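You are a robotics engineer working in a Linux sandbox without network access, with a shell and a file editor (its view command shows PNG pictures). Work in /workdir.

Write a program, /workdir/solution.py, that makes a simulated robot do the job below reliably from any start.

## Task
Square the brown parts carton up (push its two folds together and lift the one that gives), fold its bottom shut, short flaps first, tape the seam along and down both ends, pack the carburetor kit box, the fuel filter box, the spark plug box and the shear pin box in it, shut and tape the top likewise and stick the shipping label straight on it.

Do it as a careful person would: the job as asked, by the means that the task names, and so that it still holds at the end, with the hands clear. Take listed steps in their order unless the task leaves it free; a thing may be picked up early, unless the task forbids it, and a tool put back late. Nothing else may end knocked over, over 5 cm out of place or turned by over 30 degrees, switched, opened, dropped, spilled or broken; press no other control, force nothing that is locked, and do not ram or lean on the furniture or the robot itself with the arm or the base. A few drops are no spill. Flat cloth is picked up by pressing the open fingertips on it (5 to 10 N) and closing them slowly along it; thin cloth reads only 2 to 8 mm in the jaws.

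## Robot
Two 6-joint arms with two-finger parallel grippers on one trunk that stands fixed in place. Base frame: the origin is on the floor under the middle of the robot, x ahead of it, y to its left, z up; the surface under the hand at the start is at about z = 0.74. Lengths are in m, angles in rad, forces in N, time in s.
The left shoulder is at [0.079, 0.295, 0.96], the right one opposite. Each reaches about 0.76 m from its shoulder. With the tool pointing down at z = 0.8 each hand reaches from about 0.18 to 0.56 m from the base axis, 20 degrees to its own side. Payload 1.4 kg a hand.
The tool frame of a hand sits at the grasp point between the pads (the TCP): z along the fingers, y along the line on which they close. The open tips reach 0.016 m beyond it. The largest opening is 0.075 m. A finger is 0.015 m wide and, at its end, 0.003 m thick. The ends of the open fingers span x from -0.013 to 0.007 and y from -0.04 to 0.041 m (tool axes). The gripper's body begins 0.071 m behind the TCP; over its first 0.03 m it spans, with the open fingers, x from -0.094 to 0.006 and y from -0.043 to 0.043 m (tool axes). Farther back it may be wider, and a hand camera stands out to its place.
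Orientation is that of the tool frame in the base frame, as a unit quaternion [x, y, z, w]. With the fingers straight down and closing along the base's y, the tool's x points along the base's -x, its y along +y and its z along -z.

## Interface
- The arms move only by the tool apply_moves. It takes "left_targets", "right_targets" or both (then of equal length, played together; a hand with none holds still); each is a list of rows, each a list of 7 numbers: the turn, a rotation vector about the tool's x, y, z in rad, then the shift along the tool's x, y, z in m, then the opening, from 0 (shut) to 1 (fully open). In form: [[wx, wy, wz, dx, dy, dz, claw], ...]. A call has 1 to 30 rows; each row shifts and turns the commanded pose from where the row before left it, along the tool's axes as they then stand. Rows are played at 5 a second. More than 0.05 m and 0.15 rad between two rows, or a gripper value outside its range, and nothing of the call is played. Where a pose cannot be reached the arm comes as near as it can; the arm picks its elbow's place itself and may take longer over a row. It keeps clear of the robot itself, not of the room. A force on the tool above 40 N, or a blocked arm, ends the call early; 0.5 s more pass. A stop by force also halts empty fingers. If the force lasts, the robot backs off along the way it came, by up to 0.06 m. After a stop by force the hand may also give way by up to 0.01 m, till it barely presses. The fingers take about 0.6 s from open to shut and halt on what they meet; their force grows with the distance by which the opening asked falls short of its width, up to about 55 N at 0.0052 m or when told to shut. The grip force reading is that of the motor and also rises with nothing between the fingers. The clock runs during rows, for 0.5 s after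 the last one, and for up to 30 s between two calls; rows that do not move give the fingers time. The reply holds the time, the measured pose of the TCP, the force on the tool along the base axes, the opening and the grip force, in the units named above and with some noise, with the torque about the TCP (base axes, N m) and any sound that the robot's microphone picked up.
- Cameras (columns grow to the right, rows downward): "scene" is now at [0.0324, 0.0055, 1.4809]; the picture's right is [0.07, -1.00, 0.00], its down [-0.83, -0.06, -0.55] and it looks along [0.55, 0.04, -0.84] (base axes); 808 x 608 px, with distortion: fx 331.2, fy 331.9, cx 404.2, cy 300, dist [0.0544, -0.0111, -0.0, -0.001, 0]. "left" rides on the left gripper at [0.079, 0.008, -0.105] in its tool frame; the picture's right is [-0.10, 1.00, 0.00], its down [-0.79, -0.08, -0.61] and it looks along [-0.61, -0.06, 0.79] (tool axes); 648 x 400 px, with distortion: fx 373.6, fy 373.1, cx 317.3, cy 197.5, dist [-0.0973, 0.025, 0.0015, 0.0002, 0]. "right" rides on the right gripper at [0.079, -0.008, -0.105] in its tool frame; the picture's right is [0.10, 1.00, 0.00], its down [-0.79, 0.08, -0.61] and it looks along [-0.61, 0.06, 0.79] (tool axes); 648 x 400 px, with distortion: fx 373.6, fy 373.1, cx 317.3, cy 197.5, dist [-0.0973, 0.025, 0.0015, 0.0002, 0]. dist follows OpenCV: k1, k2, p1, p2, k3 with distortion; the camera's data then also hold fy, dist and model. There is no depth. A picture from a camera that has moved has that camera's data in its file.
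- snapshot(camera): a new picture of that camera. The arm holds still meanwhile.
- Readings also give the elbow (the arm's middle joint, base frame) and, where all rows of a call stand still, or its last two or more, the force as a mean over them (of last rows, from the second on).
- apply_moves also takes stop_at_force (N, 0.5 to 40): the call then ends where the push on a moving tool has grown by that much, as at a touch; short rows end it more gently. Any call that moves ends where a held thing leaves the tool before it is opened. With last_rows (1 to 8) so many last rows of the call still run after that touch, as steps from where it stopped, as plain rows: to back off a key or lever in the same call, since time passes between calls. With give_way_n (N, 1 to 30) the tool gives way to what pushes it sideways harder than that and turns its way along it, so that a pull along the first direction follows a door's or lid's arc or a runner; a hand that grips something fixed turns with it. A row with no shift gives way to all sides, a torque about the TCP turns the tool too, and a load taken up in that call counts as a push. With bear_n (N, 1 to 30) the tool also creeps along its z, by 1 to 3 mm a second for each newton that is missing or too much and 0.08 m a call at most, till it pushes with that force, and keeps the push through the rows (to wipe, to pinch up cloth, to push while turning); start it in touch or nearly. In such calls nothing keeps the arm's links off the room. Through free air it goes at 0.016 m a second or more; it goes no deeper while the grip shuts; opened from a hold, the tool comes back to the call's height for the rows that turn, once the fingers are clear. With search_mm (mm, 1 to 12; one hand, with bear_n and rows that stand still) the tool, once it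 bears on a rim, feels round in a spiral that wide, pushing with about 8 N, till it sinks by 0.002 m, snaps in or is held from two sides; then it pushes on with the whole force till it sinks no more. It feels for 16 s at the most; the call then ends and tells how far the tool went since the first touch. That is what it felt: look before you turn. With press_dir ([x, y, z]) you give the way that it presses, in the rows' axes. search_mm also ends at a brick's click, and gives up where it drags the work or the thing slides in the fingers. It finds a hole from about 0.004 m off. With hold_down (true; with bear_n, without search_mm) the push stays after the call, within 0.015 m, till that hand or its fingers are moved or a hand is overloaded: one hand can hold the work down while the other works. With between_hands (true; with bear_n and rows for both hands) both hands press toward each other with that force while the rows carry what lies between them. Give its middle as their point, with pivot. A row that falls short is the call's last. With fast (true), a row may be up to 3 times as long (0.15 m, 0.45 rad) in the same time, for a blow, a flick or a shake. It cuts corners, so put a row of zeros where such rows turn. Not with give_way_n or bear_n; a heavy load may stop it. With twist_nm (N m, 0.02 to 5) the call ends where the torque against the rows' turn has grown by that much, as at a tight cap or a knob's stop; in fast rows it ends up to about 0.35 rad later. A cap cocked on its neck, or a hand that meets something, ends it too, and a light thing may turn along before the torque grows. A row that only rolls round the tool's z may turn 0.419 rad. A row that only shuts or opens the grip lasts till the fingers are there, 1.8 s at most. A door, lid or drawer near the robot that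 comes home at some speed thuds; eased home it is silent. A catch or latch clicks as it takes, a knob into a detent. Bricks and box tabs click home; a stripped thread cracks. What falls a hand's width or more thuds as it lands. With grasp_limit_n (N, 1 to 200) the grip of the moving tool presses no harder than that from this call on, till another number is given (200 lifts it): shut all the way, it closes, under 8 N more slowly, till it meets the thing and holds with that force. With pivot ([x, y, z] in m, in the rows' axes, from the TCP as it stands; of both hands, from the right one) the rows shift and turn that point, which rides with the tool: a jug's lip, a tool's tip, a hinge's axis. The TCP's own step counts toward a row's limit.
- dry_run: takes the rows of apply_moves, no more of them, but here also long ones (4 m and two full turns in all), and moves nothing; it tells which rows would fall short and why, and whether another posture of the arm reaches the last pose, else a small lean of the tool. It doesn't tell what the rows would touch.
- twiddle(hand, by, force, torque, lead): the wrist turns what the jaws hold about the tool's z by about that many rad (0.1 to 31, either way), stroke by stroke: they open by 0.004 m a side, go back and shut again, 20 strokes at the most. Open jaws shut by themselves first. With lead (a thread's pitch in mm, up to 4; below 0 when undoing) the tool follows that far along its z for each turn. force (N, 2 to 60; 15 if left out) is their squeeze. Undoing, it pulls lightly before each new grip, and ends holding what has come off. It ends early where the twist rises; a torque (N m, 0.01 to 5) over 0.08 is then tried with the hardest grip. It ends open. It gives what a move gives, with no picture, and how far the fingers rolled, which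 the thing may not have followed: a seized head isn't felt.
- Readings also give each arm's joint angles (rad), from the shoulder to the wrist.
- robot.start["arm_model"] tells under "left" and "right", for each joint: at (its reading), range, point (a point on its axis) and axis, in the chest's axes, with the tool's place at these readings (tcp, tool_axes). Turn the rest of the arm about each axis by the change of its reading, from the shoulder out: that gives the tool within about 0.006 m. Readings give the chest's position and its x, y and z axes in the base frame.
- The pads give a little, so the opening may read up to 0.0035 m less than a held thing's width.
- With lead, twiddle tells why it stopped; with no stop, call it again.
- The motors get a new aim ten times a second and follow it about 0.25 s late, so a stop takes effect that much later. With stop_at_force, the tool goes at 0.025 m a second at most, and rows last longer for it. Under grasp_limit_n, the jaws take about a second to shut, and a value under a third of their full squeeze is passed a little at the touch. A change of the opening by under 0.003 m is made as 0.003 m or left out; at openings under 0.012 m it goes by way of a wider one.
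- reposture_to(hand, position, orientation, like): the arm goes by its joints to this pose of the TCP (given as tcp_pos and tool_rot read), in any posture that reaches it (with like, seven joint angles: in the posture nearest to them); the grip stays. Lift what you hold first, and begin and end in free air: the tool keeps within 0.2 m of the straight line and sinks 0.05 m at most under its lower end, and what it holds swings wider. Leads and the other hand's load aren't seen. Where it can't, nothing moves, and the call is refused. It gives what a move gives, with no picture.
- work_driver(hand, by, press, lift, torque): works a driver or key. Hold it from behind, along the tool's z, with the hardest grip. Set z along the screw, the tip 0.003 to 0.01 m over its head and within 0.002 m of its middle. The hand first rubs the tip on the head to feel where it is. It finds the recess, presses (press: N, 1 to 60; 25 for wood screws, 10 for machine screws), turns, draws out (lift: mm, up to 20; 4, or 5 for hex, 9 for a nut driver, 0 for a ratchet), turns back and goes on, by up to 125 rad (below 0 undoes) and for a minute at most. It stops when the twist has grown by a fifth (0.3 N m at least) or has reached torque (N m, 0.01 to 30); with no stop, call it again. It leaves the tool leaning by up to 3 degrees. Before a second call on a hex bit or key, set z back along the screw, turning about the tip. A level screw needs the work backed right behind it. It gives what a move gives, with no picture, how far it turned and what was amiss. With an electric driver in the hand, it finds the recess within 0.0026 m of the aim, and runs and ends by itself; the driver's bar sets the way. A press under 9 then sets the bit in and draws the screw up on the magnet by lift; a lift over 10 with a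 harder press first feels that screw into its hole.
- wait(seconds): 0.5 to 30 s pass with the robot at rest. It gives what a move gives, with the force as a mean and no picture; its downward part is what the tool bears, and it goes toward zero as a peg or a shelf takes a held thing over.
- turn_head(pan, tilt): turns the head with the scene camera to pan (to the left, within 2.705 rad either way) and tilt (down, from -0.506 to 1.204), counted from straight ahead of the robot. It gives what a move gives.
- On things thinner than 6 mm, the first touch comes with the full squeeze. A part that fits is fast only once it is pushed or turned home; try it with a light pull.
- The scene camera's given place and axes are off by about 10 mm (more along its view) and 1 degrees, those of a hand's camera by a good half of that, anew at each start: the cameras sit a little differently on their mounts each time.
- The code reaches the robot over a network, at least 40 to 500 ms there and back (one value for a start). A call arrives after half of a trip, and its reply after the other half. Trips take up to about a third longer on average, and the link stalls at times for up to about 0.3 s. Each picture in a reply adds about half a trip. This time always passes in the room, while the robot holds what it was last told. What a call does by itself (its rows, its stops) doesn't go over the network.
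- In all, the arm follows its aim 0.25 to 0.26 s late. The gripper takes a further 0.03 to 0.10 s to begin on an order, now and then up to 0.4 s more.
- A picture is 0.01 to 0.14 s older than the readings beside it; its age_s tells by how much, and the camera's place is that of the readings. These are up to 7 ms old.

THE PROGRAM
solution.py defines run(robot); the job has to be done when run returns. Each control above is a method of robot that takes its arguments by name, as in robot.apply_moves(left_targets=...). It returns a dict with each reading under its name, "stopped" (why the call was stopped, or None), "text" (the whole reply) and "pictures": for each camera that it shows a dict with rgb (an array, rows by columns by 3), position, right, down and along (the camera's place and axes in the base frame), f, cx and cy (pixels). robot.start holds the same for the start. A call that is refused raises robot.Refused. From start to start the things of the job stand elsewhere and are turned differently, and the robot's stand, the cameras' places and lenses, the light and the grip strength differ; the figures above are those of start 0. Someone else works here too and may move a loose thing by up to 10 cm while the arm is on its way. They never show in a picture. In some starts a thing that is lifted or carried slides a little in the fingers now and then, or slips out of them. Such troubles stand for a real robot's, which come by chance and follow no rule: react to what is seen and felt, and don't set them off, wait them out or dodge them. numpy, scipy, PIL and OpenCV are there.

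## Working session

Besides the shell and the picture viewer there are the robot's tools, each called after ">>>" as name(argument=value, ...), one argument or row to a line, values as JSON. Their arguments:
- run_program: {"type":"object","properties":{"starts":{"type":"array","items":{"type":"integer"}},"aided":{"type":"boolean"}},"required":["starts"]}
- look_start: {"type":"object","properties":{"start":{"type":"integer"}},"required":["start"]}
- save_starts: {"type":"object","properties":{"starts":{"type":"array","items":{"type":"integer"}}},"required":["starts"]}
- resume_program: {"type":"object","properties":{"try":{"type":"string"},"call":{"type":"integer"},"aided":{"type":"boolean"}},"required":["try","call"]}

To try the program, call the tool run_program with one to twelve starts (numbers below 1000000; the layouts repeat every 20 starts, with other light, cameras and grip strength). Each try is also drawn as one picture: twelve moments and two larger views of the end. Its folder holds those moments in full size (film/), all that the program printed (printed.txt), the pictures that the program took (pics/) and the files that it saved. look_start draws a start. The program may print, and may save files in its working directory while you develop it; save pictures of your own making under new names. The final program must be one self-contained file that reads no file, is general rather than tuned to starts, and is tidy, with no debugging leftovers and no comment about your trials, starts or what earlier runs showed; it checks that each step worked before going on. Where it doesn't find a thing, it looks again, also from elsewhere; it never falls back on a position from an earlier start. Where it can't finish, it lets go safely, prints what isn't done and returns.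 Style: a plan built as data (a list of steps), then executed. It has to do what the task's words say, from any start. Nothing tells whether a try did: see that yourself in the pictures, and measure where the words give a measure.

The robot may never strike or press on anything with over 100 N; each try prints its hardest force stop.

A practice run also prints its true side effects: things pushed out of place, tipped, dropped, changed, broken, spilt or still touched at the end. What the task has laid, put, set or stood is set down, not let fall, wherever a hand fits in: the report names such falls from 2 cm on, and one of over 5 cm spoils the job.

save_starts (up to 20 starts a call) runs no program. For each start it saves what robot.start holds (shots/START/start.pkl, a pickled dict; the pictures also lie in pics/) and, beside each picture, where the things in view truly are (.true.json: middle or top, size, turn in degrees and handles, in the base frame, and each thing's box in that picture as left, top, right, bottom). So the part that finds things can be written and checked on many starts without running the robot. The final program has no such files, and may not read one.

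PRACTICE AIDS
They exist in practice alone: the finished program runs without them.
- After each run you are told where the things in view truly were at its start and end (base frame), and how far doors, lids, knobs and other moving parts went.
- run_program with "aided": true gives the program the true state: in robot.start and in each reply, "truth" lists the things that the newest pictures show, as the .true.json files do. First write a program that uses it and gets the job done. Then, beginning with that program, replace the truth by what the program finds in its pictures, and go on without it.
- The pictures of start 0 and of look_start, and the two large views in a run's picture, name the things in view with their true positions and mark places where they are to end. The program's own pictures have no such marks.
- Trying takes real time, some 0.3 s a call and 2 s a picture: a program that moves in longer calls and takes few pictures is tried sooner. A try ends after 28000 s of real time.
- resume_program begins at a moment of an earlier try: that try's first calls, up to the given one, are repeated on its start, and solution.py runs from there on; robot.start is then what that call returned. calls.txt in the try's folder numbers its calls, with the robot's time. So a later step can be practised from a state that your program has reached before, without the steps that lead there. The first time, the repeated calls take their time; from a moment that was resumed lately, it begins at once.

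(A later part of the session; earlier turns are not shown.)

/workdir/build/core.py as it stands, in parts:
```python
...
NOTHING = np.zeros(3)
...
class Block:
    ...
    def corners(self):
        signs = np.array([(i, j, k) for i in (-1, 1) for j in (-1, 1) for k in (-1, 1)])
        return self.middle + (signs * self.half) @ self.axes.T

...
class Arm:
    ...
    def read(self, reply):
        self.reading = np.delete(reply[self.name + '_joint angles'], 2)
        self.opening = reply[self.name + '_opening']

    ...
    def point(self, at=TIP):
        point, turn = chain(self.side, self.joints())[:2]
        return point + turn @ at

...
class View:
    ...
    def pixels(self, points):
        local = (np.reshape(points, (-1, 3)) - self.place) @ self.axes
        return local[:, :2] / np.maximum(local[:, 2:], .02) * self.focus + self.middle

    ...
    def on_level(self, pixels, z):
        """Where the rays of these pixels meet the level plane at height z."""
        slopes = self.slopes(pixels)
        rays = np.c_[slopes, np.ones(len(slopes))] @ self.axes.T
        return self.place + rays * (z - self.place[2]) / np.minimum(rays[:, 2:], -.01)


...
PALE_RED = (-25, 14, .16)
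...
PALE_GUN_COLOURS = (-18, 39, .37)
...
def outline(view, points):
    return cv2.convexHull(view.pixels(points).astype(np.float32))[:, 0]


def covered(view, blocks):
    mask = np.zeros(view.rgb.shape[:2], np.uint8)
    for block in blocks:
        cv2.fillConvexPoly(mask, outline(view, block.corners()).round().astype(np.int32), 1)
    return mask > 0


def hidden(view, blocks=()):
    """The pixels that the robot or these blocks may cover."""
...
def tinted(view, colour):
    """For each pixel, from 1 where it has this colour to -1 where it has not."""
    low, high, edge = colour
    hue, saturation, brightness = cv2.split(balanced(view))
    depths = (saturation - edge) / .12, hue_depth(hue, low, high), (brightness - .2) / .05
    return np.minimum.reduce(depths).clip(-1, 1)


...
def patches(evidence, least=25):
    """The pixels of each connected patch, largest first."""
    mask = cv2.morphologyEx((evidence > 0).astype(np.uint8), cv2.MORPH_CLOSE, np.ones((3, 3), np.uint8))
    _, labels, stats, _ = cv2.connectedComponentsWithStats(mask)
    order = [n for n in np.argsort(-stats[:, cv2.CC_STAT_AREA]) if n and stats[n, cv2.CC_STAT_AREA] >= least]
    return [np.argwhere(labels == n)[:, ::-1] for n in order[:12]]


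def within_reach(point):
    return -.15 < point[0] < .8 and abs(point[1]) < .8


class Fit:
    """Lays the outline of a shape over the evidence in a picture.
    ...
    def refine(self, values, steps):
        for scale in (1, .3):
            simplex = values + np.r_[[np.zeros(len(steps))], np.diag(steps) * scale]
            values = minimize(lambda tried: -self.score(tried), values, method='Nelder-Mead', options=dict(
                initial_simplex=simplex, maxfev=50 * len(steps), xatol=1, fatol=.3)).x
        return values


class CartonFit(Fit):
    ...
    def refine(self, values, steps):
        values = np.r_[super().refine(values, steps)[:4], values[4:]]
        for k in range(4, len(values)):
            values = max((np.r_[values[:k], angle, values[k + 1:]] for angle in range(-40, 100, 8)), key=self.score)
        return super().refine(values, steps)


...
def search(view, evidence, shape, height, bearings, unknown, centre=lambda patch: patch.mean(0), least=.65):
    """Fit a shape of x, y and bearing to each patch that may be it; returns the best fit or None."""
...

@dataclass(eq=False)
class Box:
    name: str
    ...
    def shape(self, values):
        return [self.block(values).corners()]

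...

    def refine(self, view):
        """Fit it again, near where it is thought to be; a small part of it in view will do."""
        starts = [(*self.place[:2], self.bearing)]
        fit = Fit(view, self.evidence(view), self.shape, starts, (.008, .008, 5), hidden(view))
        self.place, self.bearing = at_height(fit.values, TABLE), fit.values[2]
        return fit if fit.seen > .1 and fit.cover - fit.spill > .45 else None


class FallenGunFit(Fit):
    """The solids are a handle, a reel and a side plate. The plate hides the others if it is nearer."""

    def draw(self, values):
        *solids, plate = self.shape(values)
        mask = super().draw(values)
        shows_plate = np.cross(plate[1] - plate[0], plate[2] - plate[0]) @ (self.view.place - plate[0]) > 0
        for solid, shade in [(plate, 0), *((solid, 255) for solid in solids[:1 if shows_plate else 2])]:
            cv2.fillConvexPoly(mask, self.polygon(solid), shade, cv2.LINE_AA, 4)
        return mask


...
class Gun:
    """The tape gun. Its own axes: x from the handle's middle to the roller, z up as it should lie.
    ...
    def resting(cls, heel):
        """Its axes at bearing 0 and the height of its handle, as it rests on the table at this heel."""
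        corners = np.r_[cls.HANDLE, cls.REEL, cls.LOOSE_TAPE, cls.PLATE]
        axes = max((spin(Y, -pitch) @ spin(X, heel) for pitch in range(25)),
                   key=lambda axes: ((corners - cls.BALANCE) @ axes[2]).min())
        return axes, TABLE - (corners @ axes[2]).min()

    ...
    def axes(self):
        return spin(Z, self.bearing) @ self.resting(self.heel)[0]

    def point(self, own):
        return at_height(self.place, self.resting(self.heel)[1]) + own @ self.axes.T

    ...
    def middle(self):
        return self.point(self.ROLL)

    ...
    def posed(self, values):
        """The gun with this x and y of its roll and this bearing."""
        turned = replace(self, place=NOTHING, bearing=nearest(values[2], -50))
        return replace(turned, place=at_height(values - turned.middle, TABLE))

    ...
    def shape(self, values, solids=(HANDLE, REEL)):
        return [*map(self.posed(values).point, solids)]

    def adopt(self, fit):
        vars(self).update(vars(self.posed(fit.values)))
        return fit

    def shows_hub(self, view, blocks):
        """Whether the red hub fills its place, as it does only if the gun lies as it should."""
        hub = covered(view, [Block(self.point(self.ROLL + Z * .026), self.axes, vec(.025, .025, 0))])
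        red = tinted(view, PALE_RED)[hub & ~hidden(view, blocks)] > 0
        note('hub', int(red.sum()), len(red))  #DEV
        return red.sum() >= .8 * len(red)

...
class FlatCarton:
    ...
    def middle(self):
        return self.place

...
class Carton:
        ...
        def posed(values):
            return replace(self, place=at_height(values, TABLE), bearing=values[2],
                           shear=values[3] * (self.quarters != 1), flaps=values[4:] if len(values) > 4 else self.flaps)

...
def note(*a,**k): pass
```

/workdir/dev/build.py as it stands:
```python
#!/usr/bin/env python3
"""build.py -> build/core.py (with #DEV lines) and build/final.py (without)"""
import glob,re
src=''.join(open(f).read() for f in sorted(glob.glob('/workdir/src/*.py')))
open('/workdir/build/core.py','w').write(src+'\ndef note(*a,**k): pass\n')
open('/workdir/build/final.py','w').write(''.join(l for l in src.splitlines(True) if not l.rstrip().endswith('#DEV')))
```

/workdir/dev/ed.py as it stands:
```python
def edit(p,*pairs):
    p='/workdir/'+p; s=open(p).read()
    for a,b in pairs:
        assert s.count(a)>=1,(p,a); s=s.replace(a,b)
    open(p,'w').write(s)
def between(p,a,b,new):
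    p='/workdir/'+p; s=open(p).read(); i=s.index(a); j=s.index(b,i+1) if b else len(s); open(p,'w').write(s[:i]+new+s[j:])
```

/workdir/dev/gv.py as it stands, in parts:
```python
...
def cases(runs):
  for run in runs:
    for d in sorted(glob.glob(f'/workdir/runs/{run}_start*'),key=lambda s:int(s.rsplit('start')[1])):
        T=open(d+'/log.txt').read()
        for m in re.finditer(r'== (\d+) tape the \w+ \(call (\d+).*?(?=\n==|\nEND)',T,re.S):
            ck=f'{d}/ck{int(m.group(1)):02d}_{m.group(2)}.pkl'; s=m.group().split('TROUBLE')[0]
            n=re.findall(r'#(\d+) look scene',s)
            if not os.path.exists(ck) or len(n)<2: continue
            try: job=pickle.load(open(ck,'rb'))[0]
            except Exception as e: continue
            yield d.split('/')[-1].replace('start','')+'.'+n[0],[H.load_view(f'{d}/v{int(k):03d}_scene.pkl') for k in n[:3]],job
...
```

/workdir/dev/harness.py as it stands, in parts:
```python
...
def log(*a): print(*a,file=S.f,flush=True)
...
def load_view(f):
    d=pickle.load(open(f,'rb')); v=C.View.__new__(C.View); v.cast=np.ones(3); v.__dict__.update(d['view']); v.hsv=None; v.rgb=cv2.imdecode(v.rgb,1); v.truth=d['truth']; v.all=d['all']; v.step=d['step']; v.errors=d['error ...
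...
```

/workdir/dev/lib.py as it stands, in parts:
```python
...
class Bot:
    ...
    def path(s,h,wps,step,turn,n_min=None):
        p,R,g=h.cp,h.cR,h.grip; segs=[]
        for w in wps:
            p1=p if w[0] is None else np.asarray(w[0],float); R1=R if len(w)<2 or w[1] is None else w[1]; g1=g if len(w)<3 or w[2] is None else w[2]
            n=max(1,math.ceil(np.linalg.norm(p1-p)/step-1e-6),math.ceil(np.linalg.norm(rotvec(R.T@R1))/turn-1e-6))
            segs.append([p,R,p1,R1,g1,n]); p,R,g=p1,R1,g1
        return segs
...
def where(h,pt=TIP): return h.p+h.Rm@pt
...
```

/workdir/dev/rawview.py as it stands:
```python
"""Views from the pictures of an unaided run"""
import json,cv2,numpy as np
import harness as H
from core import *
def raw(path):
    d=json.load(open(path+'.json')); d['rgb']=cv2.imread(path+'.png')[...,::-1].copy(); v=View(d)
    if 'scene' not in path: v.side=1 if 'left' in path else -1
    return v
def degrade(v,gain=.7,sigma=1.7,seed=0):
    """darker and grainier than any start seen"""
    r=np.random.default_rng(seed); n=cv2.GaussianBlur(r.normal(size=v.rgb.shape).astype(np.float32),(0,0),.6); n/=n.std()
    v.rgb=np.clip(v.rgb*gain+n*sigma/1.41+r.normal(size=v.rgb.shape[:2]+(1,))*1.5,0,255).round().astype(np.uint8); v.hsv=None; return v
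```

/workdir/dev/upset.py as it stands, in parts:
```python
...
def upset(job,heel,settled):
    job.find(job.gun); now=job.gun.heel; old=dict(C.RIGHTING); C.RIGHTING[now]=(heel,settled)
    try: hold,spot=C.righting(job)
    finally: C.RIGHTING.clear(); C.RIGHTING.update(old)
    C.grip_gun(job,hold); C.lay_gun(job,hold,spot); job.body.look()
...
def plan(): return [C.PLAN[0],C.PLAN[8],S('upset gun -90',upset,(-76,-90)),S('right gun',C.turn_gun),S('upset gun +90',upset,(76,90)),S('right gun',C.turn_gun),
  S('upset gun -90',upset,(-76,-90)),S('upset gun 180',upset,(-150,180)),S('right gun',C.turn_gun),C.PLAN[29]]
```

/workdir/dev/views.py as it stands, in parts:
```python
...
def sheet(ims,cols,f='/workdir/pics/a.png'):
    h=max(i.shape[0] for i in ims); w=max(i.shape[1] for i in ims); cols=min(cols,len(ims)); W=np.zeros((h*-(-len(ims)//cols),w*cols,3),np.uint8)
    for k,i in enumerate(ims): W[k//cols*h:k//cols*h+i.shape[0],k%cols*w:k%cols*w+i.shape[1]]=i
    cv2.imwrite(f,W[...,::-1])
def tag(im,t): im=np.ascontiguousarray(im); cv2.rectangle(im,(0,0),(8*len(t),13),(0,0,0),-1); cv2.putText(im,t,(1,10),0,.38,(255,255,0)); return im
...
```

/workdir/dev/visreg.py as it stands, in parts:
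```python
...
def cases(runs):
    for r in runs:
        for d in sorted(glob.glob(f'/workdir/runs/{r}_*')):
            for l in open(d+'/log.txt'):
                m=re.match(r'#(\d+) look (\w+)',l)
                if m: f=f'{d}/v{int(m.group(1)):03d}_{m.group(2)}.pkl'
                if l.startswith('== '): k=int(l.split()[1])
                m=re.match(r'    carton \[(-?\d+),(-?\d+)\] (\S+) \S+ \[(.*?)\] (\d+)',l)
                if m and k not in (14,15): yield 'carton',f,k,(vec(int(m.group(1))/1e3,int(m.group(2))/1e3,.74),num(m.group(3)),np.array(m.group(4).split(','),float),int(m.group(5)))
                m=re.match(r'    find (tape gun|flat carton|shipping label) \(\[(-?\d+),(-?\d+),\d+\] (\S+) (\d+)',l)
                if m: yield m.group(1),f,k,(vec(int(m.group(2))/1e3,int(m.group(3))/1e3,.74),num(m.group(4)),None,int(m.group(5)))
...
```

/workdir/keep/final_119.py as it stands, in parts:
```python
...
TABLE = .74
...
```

View /workdir/pics/a.png

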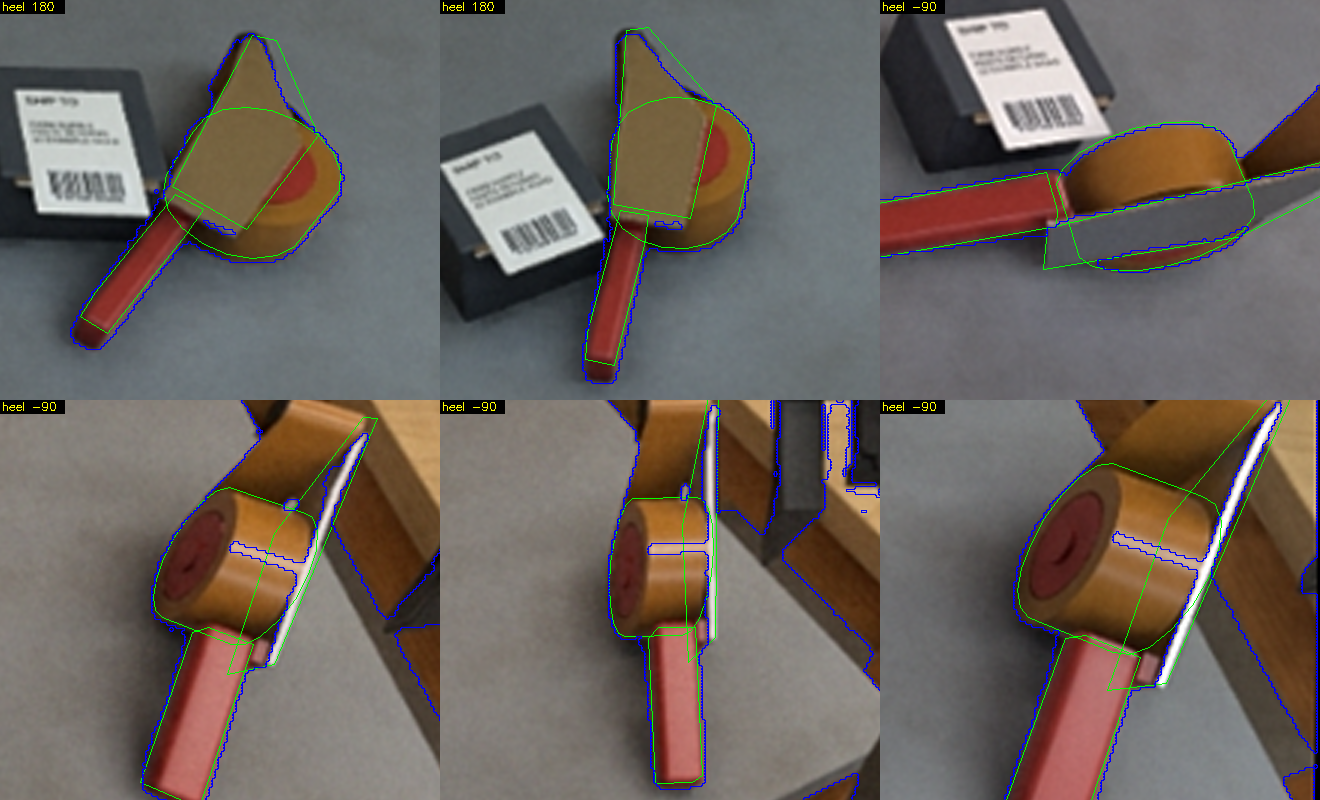

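```bash
cd /workdir; dev/py <<'E'
from ed import *
between('src/50_things.py','class FallenGunFit(Fit):','@dataclass(eq=False)\nclass Gun:','')
between('src/50_things.py','    def shows_hub(self','    def refine(self, view):\n        """Fit it again from close by','''    def likeness(self, view, unknown):
        """How well the red within its outline agrees with its handle and with the hub's side that shows."""
        side = np.sign((view.place - self.middle) @ self.axes[:, 2])
        handle, reel, hub, plate = (filled(view, [self.point(solid)])
                                    for solid in (self.HANDLE, self.REEL, self.HUB * (1, 1, side), self.PLATE))
        known = ~unknown & ~(plate & (side < 0))
        expected, red = (handle | hub)[known], ((tinted(view, PALE_RED) > 0) & (handle | reel))[known]
        return (expected & red).sum() / max(1, (expected | red).sum())

    def fallen_fits(self, view, unknown):
        """Fit it at its heel to each red patch that may be its handle."""
        red = np.where(unknown, 0, tinted(view, PALE_RED))
        for patch in patches(red, 150):
            place = view.on_level(patch.mean(0), self.resting(self.heel)[1])[0]
            if within_reach(place):
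                starts = [(*Gun(place, bearing, self.heel).middle[:2], bearing) for bearing in range(0, 360, 6)]
                evidence = np.maximum(red, .4 * tinted(view, PALE_GUN_COLOURS))
                yield Fit(view, evidence, self.shape, starts, (.008, .008, 4), unknown)

    def find(self, view, blocks=()):
        """Find it as it should lie or, failing that, as it may have fallen."""
        unknown = hidden(view, blocks)
        fit = search(view, self.evidence(view), Gun().shape, self.resting(0)[1], range(0, 360, 4), unknown, thickest, .7)
        fits = [(fit, 0)] if fit and Gun().posed(fit.values).likeness(view, unknown) > .7 else [
            (fit, heel) for heel in (-90, 90, 180) for fit in Gun(heel=heel).fallen_fits(view, unknown)]
        rated = [(Gun(heel=heel).posed(fit.values).likeness(view, unknown), fit, heel)
                 for fit, heel in fits if fit.seen > .6 and fit.cover > .5]
        note('likeness', [(heel, round(100 * like), round(100 * fit.cover), round(100 * fit.spill)) for like, fit, heel in rated])  #DEV
        likeness, fit, heel = max(rated, key=lambda each: each[0], default=(0, None, 0))
        if likeness < .7:
            return None
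        self.heel = heel
        return self.adopt(fit)

''')
edit('src/50_things.py',("""def covered(view, blocks):
    mask = np.zeros(view.rgb.shape[:2], np.uint8)
    for block in blocks:
        cv2.fillConvexPoly(mask, outline(view, block.corners()).round().astype(np.int32), 1)
    return mask > 0
""","""def filled(view, solids):
    mask = np.zeros(view.rgb.shape[:2], np.uint8)
    for solid in solids:
        cv2.fillConvexPoly(mask, outline(view, solid).round().astype(np.int32), 1)
    return mask > 0


def covered(view, blocks):
    return filled(view, [block.corners() for block in blocks])
"""))
E
python3 dev/build.py
cat > dev/fallen.py <<'E'
"""fallen.py files... : gun fits drawn -> pics/a.png"""
import sys,time
from rawview import *
from views import sheet,tag
import core; out=[]; core.note=lambda *a:out.append(a[1])
ims=[]
for f in sys.argv[1:]:
    v=H.load_view(f) if f.endswith('pkl') else raw(f); out.clear()
    g=Gun(); fit=g.find(v); print(f[5:],f'heel {g.heel} {g.place[:2].round(3)} {g.bearing:.0f}' if fit else 'none',[x for x in out[0] if x[1]>45])
    im=cv2.resize(v.rgb,None,fx=2,fy=2,interpolation=cv2.INTER_CUBIC)
    if not fit: ims.append(tag(cv2.resize(v.rgb,(340,256)),'none')); continue
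    for s in (g.HANDLE,g.REEL,g.PLATE): cv2.polylines(im,[(outline(v,g.point(s))*2+.5).astype(np.int32)],True,(0,255,0))
    u,w=(v.pixels(g.block().middle[None])[0]*2).astype(int).clip(170,None); ims.append(tag(im[w-160:w+160,u-170:u+170],f'heel {g.heel}'))
sheet(ims,4)
E
dev/py dev/fallen.py runs/119_start149/pics/797_scene runs/119_start149/pics/799_scene runs/096_start10/v381_scene.pkl runs/120_start148/v101_scene.pkl runs/120_start148/v103_scene.pkl runs/120_start153/v101_scene.pkl runs/120_start153/v103_scene.pkl runs/111_start26/v371_scene.pkl
cat > dev/gunall.py <<'E'
import glob,random
from rawview import *
import core
out=[]; core.note=lambda *a:out.append(a[1]); fs=[]
for d in sorted(glob.glob('runs/11[0258]_*')):
    L=open(d+'/log.txt').read().split('\n'); last=None; c=[]
    for l in L:
        if 'look scene' in l: last=int(l.split()[0][1:])
        if 'find tape gun (' in l: c.append(f'{d}/v{last:03d}_scene.pkl')
    fs+=c
print(len(fs)); sh=[]
for f in fs:
    v=H.load_view(f); out.clear(); g=Gun(); fit=g.find(v); s=max([x[1] for x in out[0]],default=0); sh.append(s)
    if not fit or g.heel or s<78: print(f,g.heel,out)
print(sorted(sh)[:30],np.median(sh))
E
dev/py dev/gunall.py | tail -15
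```

```text
119_start149/pics/797_scene heel 180 [ 0.557 -0.411] -42 [(-90, 64, 88, 27), (90, 54, 86, 26), (180, 92, 99, 9)]
119_start149/pics/799_scene heel 180 [ 0.552 -0.409] -42 [(-90, 68, 88, 27), (90, 57, 86, 25), (180, 92, 99, 10)]
096_start10/v381_scene.pkl heel -90 [ 0.466 -0.33 ] -90 [(-90, 94, 72, 3), (90, 64, 67, 9), (180, 75, 64, 8)]
120_start148/v101_scene.pkl heel -90 [ 0.332 -0.54 ] -26 [(-90, 94, 94, 12), (-90, 50, 57, 21), (90, 84, 90, 16), (90, 47, 58, 26), (180, 70, 80, 15)]
120_start148/v103_scene.pkl heel -90 [ 0.335 -0.535] -26 [(-90, 52, 55, 21), (-90, 93, 94, 11), (90, 50, 56, 27), (90, 83, 90, 14), (180, 72, 78, 13)]
120_start153/v101_scene.pkl heel -90 [ 0.291 -0.534] -27 [(-90, 93, 95, 20), (90, 84, 91, 24), (180, 69, 86, 32)]
120_start153/v103_scene.pkl heel -90 [ 0.291 -0.53 ] -28 [(-90, 91, 94, 18), (90, 86, 92, 20), (180, 71, 83, 27)]
111_start26/v371_scene.pkl heel 0 [0.799 0.173] -124 [(0, 88, 85, 0)]
271
runs/110_start26/v327_scene.pkl 0.0 [[]]
runs/110_start26/v352_scene.pkl 0.0 [[(-90, 27, 70, 43), (90, 22, 71, 42)]]
runs/110_start26/v365_scene.pkl 0.0 [[]]
[0, 0, 27, 84, 85, 85, 85, 85, 85, 85, 85, 85, 85, 85, 85, 86, 86, 86, 86, 86, 86, 86, 86, 86, 86, 86, 86, 86, 86, 86] 89.0
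```

View /workdir/pics/a.png

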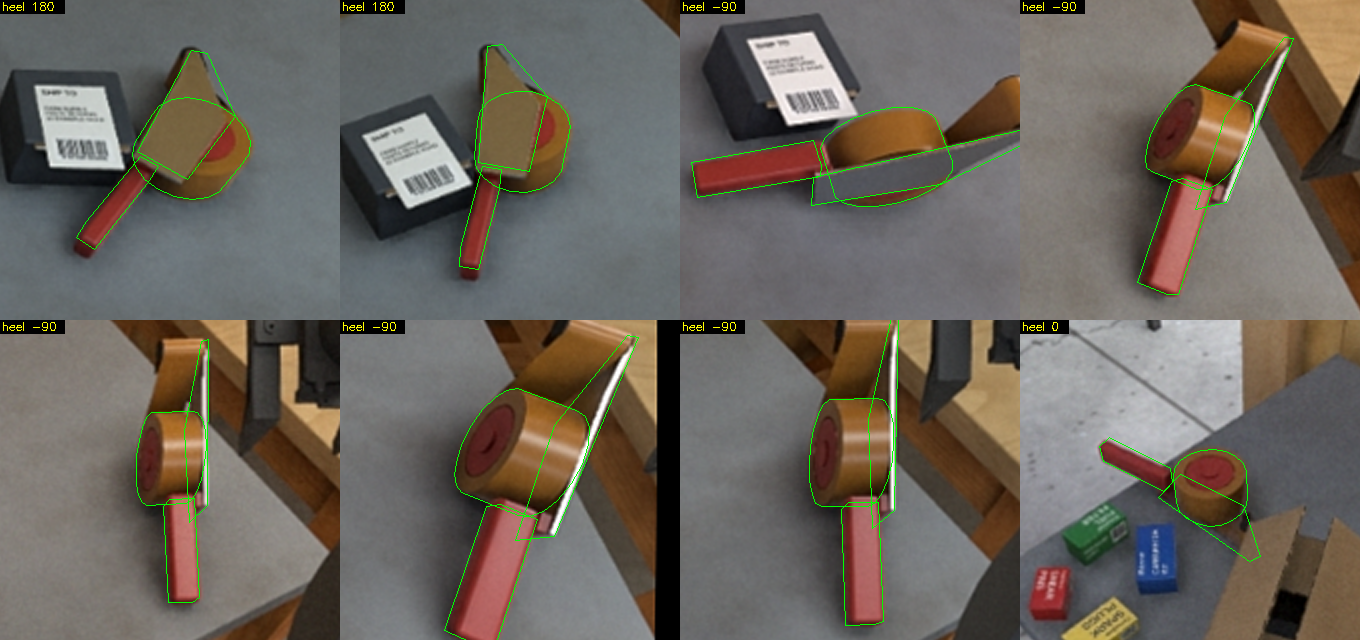

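```bash
cd /workdir; dev/py <<'E'
from ed import *
edit('src/50_things.py',
("""        fit = search(view, self.evidence(view), Gun().shape, self.resting(0)[1], range(0, 360, 4), unknown, thickest, .7)
        fits = [(fit, 0)] if fit and Gun().posed(fit.values).likeness(view, unknown) > .7 else [
            (fit, heel) for heel in (-90, 90, 180) for fit in Gun(heel=heel).fallen_fits(view, unknown)]
""","""        fit = search(view, self.evidence(view), Gun().shape, TABLE + .03, range(0, 360, 4), unknown, thickest, .7)
        fits = [(fit, 0)] if fit else []
        if not fit or Gun().posed(fit.values).likeness(view, unknown) < .8:
            fits += [(fit, heel) for heel in (0, -90, 90, 180) for fit in Gun(heel=heel).fallen_fits(view, unknown)]
"""),("if likeness < .7:","if likeness < .75:"))
E
python3 dev/build.py; dev/py <<'E'
import importlib.util,sys
from rawview import *
sp=importlib.util.spec_from_file_location('old','/workdir/keep/final_119.py'); old=importlib.util.module_from_spec(sp); sys.modules['old']=old; sp.loader.exec_module(old)
for n in (327,352,365):
    v=H.load_view(f'runs/110_start26/v{n}_scene.pkl'); g=old.Gun(); f=g.find(v); print(n,f and (f.quality,f.seen,g.place))
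E
grep -A2 "^#327 \|^#352 " runs/110_start26/log.txt | cut -c1-120
cat > solution.py <<'E'
import sys; sys.path.insert(0,'/workdir/dev')
import harness as H, upset
def run(robot): H.run(robot,plan=upset.plan(),strict=True)
E
cat runs/120_start148/marks.txt runs/120_start153/marks.txt | cut -c1-30; tail -3 runs/120_start148/calls.txt
```

```text
327 None
352 None
365 None
#327 look scene | C[400,-38,869]y159t90 bbf53
    find tape gun ([-4,-776,769] 91.3 79 43)
#328 turn_head   | C[400,-38,869]y159t90 bbf53
--
#352 look scene | C[400,-38,869]y159t90 bbf53
    find tape gun ([35,-759,769] 111.2 76 38)
#353 turn_head   | C[400,-38,869]y159t90 bbf53
ck01_63.pkl 111.8 0.2569 0.499
ck02_81.pkl 141.3 0.2565 0.499
ck03_100.pkl 174.6 0.2562 0.49
ck01_63.pkl 106.0 0.2588 0.500
ck02_81.pkl 133.1 0.2586 0.500
ck03_100.pkl 166.1 0.2583 0.5 
115 209.0 s snapshot
116 209.3 s snapshot
117 212.4 s turn_head
```

>>> run_program(
  starts=[148,153],
  aided=true,
)

```text
start 148: the program ran to its end; ended at 192 s after 110 calls; force stops 0; side effects: parcel gun is still touched; picture: runs/121_start148/film.png
truly, at the start (base frame, m): brown parts carton middle [0.43, 0.015, 0.742], turned -90.0 degrees; carburetor kit box middle [0.516, 0.378, 0.757], turned -5.0 degrees; brown parts carton inside top [0.383, 0.015, 0.818], turned -90.0 degrees; fuel filter box middle [0.53, 0.284, 0.761], turned -42.0 degrees; spark plug box middle [0.313, 0.286, 0.753], turned 172.0 degrees; shear pin box middle [0.327, 0.404, 0.755], turned -26.0 degrees; shipping label middle [0.6, -0.305, 0.815], turned -90.0 degrees; brown parts carton front bottom flap middle [0.339, 0.015, 0.742], turned to 0.0 degrees (shut 90.0, open 0.0); brown parts carton left bottom flap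 middle [0.343, 0.045, 0.748], turned to 0.0 degrees (shut 90.0, open 0.0); brown parts carton back bottom flap middle [0.339, -0.135, 0.751], turned to 0.0 degrees (shut 90.0, open 0.0); brown parts carton left wall middle [0.43, 0.045, 0.748], turned to 2.0 degrees (shut 90.0, open 0.0); brown parts carton back wall middle [0.43, -0.135, 0.751], turned to 178.0 degrees (shut 90.0, open 0.0); brown parts carton left top flap middle [0.517, 0.045, 0.748], turned to 0.0 degrees (shut 90.0, open 0.0); brown parts carton front top flap middle [0.521, 0.015, 0.742], turned to 0.0 degrees (shut 90.0, open 0.0); brown parts carton back top flap middle [0.521, -0.135, 0.751], turned to 0.0 degrees (shut 90.0, open 0.0)
truly, at the end (base frame, m): shipping label middle [0.6, -0.305, 0.815], turned -90.0 degrees; red tape gun middle [0.391, -0.559, 0.79], turned -32.0 degrees; label feeder middle [0.626, -0.305, 0.777], turned -90.0 degrees; brown parts carton back top flap middle [0.521, -0.135, 0.751], turned to 0.0 degrees (shut 90.0, open 0.0)
truly, parts that move: brown parts carton front bottom flap turns from 90 (shut) to 0 (open) degrees: 0 at the start, 0 to 0 on the way, 0 at the end; brown parts carton left bottom flap turns from 90 (shut) to 0 (open) degrees: 0 at the start, 0 to 0 on the way, 0 at the end; brown parts carton back bottom flap turns from 90 (shut) to 0 (open) degrees: 0 at the start, 0 to 0 on the way, 0 at the end; brown parts carton left wall turns from 90 (shut) to 0 (open) degrees: 2 at the start, 2 to 2 on the way, 2 at the end; brown parts carton back wall turns from 90 (shut) to 0 (open) degrees: 178 at the start, 178 to 178 on the way, 178 at the end; brown parts carton left top flap turns from 90 (shut) to 0 (open) degrees: 0 at the start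, 0 to 0 on the way, 0 at the end; brown parts carton front top flap turns from 90 (shut) to 0 (open) degrees: 0 at the start, 0 to 0 on the way, 0 at the end; brown parts carton back top flap turns from 90 (shut) to 0 (open) degrees: 0 at the start, 0 to 0 on the way, 0 at the end

start 153: the program ran to its end; ended at 182 s after 110 calls; force stops 0; side effects: parcel gun is still touched; picture: runs/121_start153/film.png
truly, at the start (base frame, m): brown parts carton middle [0.38, 0.065, 0.742], turned -90.0 degrees; carburetor kit box middle [0.384, 0.374, 0.757], turned -177.0 degrees; brown parts carton inside top [0.333, 0.065, 0.818], turned -90.0 degrees; fuel filter box middle [0.339, 0.259, 0.761], turned -61.0 degrees; spark plug box middle [0.286, 0.465, 0.753], turned 158.0 degrees; shear pin box middle [0.547, 0.32, 0.755], turned -17.0 degrees; shipping label middle [0.55, -0.255, 0.815], turned -90.0 degrees; brown parts carton back bottom flap middle [0.289, -0.085, 0.751], turned to 0.0 degrees (shut 90.0, open 0.0); brown parts carton front bottom flap middle [0.289, 0.065, 0.742], turned to 0.0 degrees (shut 90.0, open 0.0); brown parts carton back wall middle [0.38, -0.085, 0.751], turned to 178.0 degrees (shut 90.0, open 0.0); brown parts carton left bottom flap middle [0.293, 0.095, 0.748], turned to 0.0 degrees (shut 90.0, open 0.0); brown parts carton left wall middle [0.38, 0.095, 0.748], turned to 2.0 degrees (shut 90.0, open 0.0); brown parts carton back top flap middle [0.471, -0.085, 0.751], turned to 0.0 degrees (shut 90.0, open 0.0); brown parts carton front top flap middle [0.471, 0.065, 0.742], turned to 0.0 degrees (shut 90.0, open 0.0); brown parts carton left top flap middle [0.467, 0.095, 0.748], turned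 to 0.0 degrees (shut 90.0, open 0.0); label feeder middle [0.576, -0.255, 0.777], turned -90.0 degrees
truly, at the end (base frame, m): shipping label middle [0.55, -0.255, 0.815], turned -90.0 degrees; red tape gun middle [0.341, -0.575, 0.789], turned -35.0 degrees; label feeder middle [0.576, -0.255, 0.777], turned -90.0 degrees
truly, parts that move: brown parts carton back bottom flap turns from 90 (shut) to 0 (open) degrees: 0 at the start, 0 to 0 on the way, 0 at the end; brown parts carton front bottom flap turns from 90 (shut) to 0 (open) degrees: 0 at the start, 0 to 0 on the way, 0 at the end; brown parts carton back wall turns from 90 (shut) to 0 (open) degrees: 178 at the start, 178 to 178 on the way, 178 at the end; brown parts carton left bottom flap turns from 90 (shut) to 0 (open) degrees: 0 at the start, 0 to 0 on the way, 0 at the end; brown parts carton left wall turns from 90 (shut) to 0 (open) degrees: 2 at the start, 2 to 2 on the way, 2 at the end; brown parts carton back top flap turns from 90 (shut) to 0 (open) degrees: 0 at the start, 0 to 0 on the way, 0 at the end; brown parts carton front top flap turns from 90 (shut) to 0 (open) degrees: 0 at the start, 0 to 0 on the way, 0 at the end; brown parts carton left top flap turns from 90 (shut) to 0 (open) degrees: 0 at the start, 0 to 0 on the way, 0 at the end
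```

```bash
cd /workdir; sed -n '/^== 3/,$p' runs/121_start148/log.txt | cut -c1-150; sed -n '/^== 3/,$p' runs/121_start153/log.txt | cut -c1-150 | head -12; python3 dev/views.py 3 1.4 480,200,808,480 $(ls runs/121_start148/v*.pkl | tail -5|head -3) $(ls runs/121_start153/v*.pkl | tail -5|head -3)
```

```text
== 3 right gun (call 100, t 179)
#101 look scene | 
    likeness ((0 53 76 13) (0 39 56 28) (-90 92 93 9) (-90 49 57 21) (-90 15 68 28) (90 87 91 11) (90 46 59 26) (90 16 67 29) (180 73 76 13) (180 28 5
    find tape gun ([305,-499,740] -32.9 84 100)
    righting -90 175m [300,-550] -105 (10m 180m 170m -950m -940m)
#102 R 321,-511,833 e1,-2,6 o75   | 
#103 wait   | 
#104 look right | 
    gun seen [15,-6,0] -1.0 100 11
#105 R 333,-524,798 e3,-2,8 o75   | 
#106 R 333,-525,765 e4,-3,7 o75   | 
#107 R 335,-527,766 e5,-4,8 o45   | 
  print: Trying to right gun: the handle of the tape gun is not between the fingers.
TROUBLE 3 Trouble('the handle of the tape gun is not between the fingers')
  @ grip_gun:1984 < find_gun:2069 < turn_gun:2085 < carry_out:2978
#108 look scene | 
FAIL 3 RuntimeError('stop at trouble')
  @ trouble:123 < carry_out:2982 < run:153
#109 look scene | 
#110 turn_head   | 
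END FAIL 3 RuntimeError('stop at trouble') t 192 real 205
== 3 right gun (call 100, t 170)
#101 look scene | 
    likeness ((0 52 79 15) (0 40 57 29) (-90 93 94 16) (-90 16 66 30) (90 87 91 19) (90 17 68 30) (180 72 79 23) (180 34 90 52))
    find tape gun ([274,-507,740] -32.3 79 100)
    righting -90 5m [260,-550] 90 (10m 0m -50m -840m -810m)
#102 R 290,-518,830 e0,0,2 o75   | 
#103 wait   | 
#104 look right | 
    gun seen [17,-5,0] 1.1 100 7
#105 R 303,-532,792 e1,-1,3 o75   | 
#106 R 303,-532,761 e1,-1,3 o75   | 
#107 R 302,-533,761 e0,-2,2 o48   | 
```

View /workdir/pics/a.png

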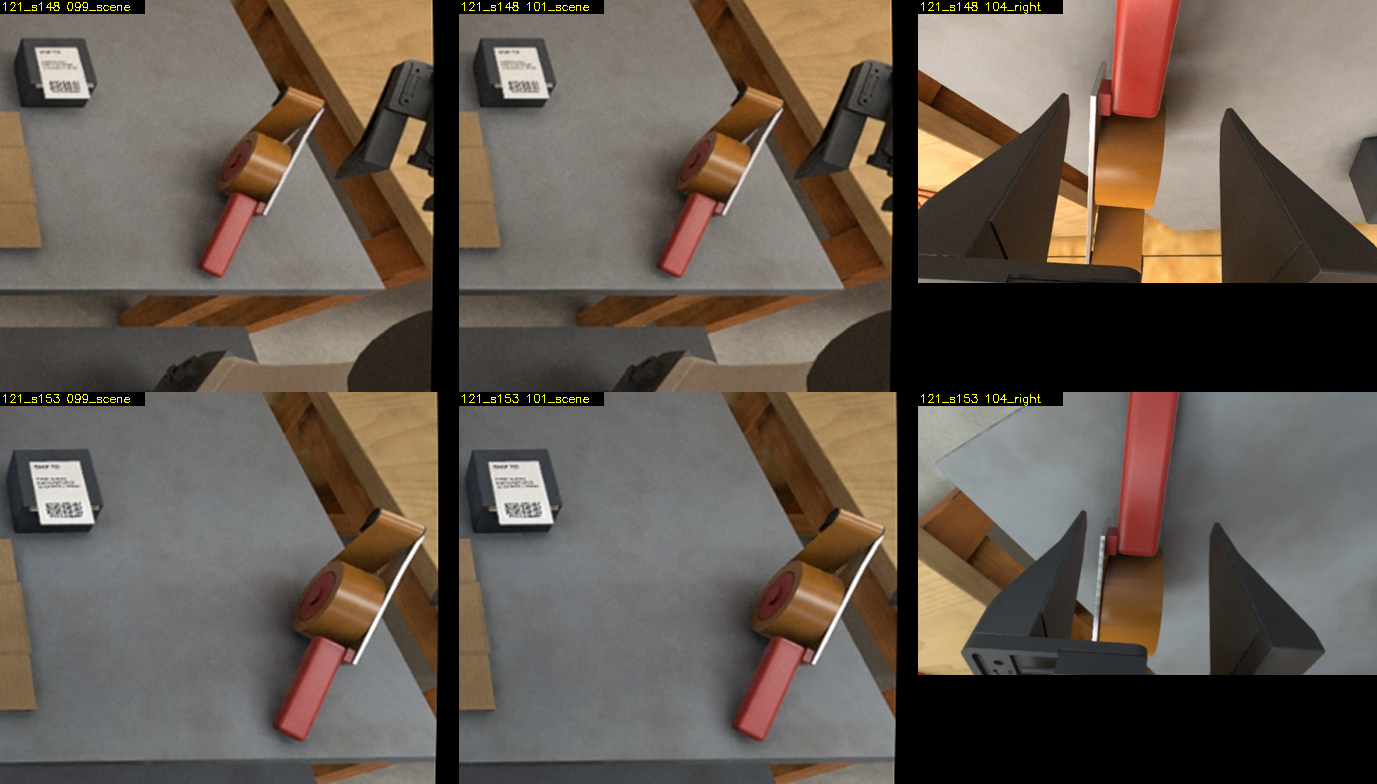

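```bash
cd /workdir; dev/py <<'E'
from rawview import *
from views import sheet,tag
ims=[]
for r in ('121_start148','121_start153'):
    s=H.load_view(f'runs/{r}/v101_scene.pkl'); v=H.load_view(f'runs/{r}/v104_right.pkl')
    import core; core.note=lambda *a:None
    g=Gun(); g.find(s); h=replace(g); h.refine(v)
    t=v.truth.get('red tape gun'); print(g.point(NOTHING),h.point(NOTHING),t and t['handles'])
    im=v.rgb.copy(); E=(tinted(v,PALE_RED)>0).astype(np.uint8); im[cv2.dilate(E,None)>E]=(0,0,255)
    for q,c in ((g,(255,255,0)),(h,(0,255,0))):
        for so in (g.HANDLE,g.PLATE,g.REEL): cv2.polylines(im,[outline(v,q.point(so)).astype(np.int32)],True,c)
    ims.append(im)
sheet(ims,2)
E
```

```text
[ 0.305 -0.499  0.773] [ 0.314 -0.512  0.773] [[0.308, -0.513, 0.772]]
[ 0.274 -0.507  0.773] [ 0.286 -0.52   0.773] [[0.262, -0.524, 0.772]]
```

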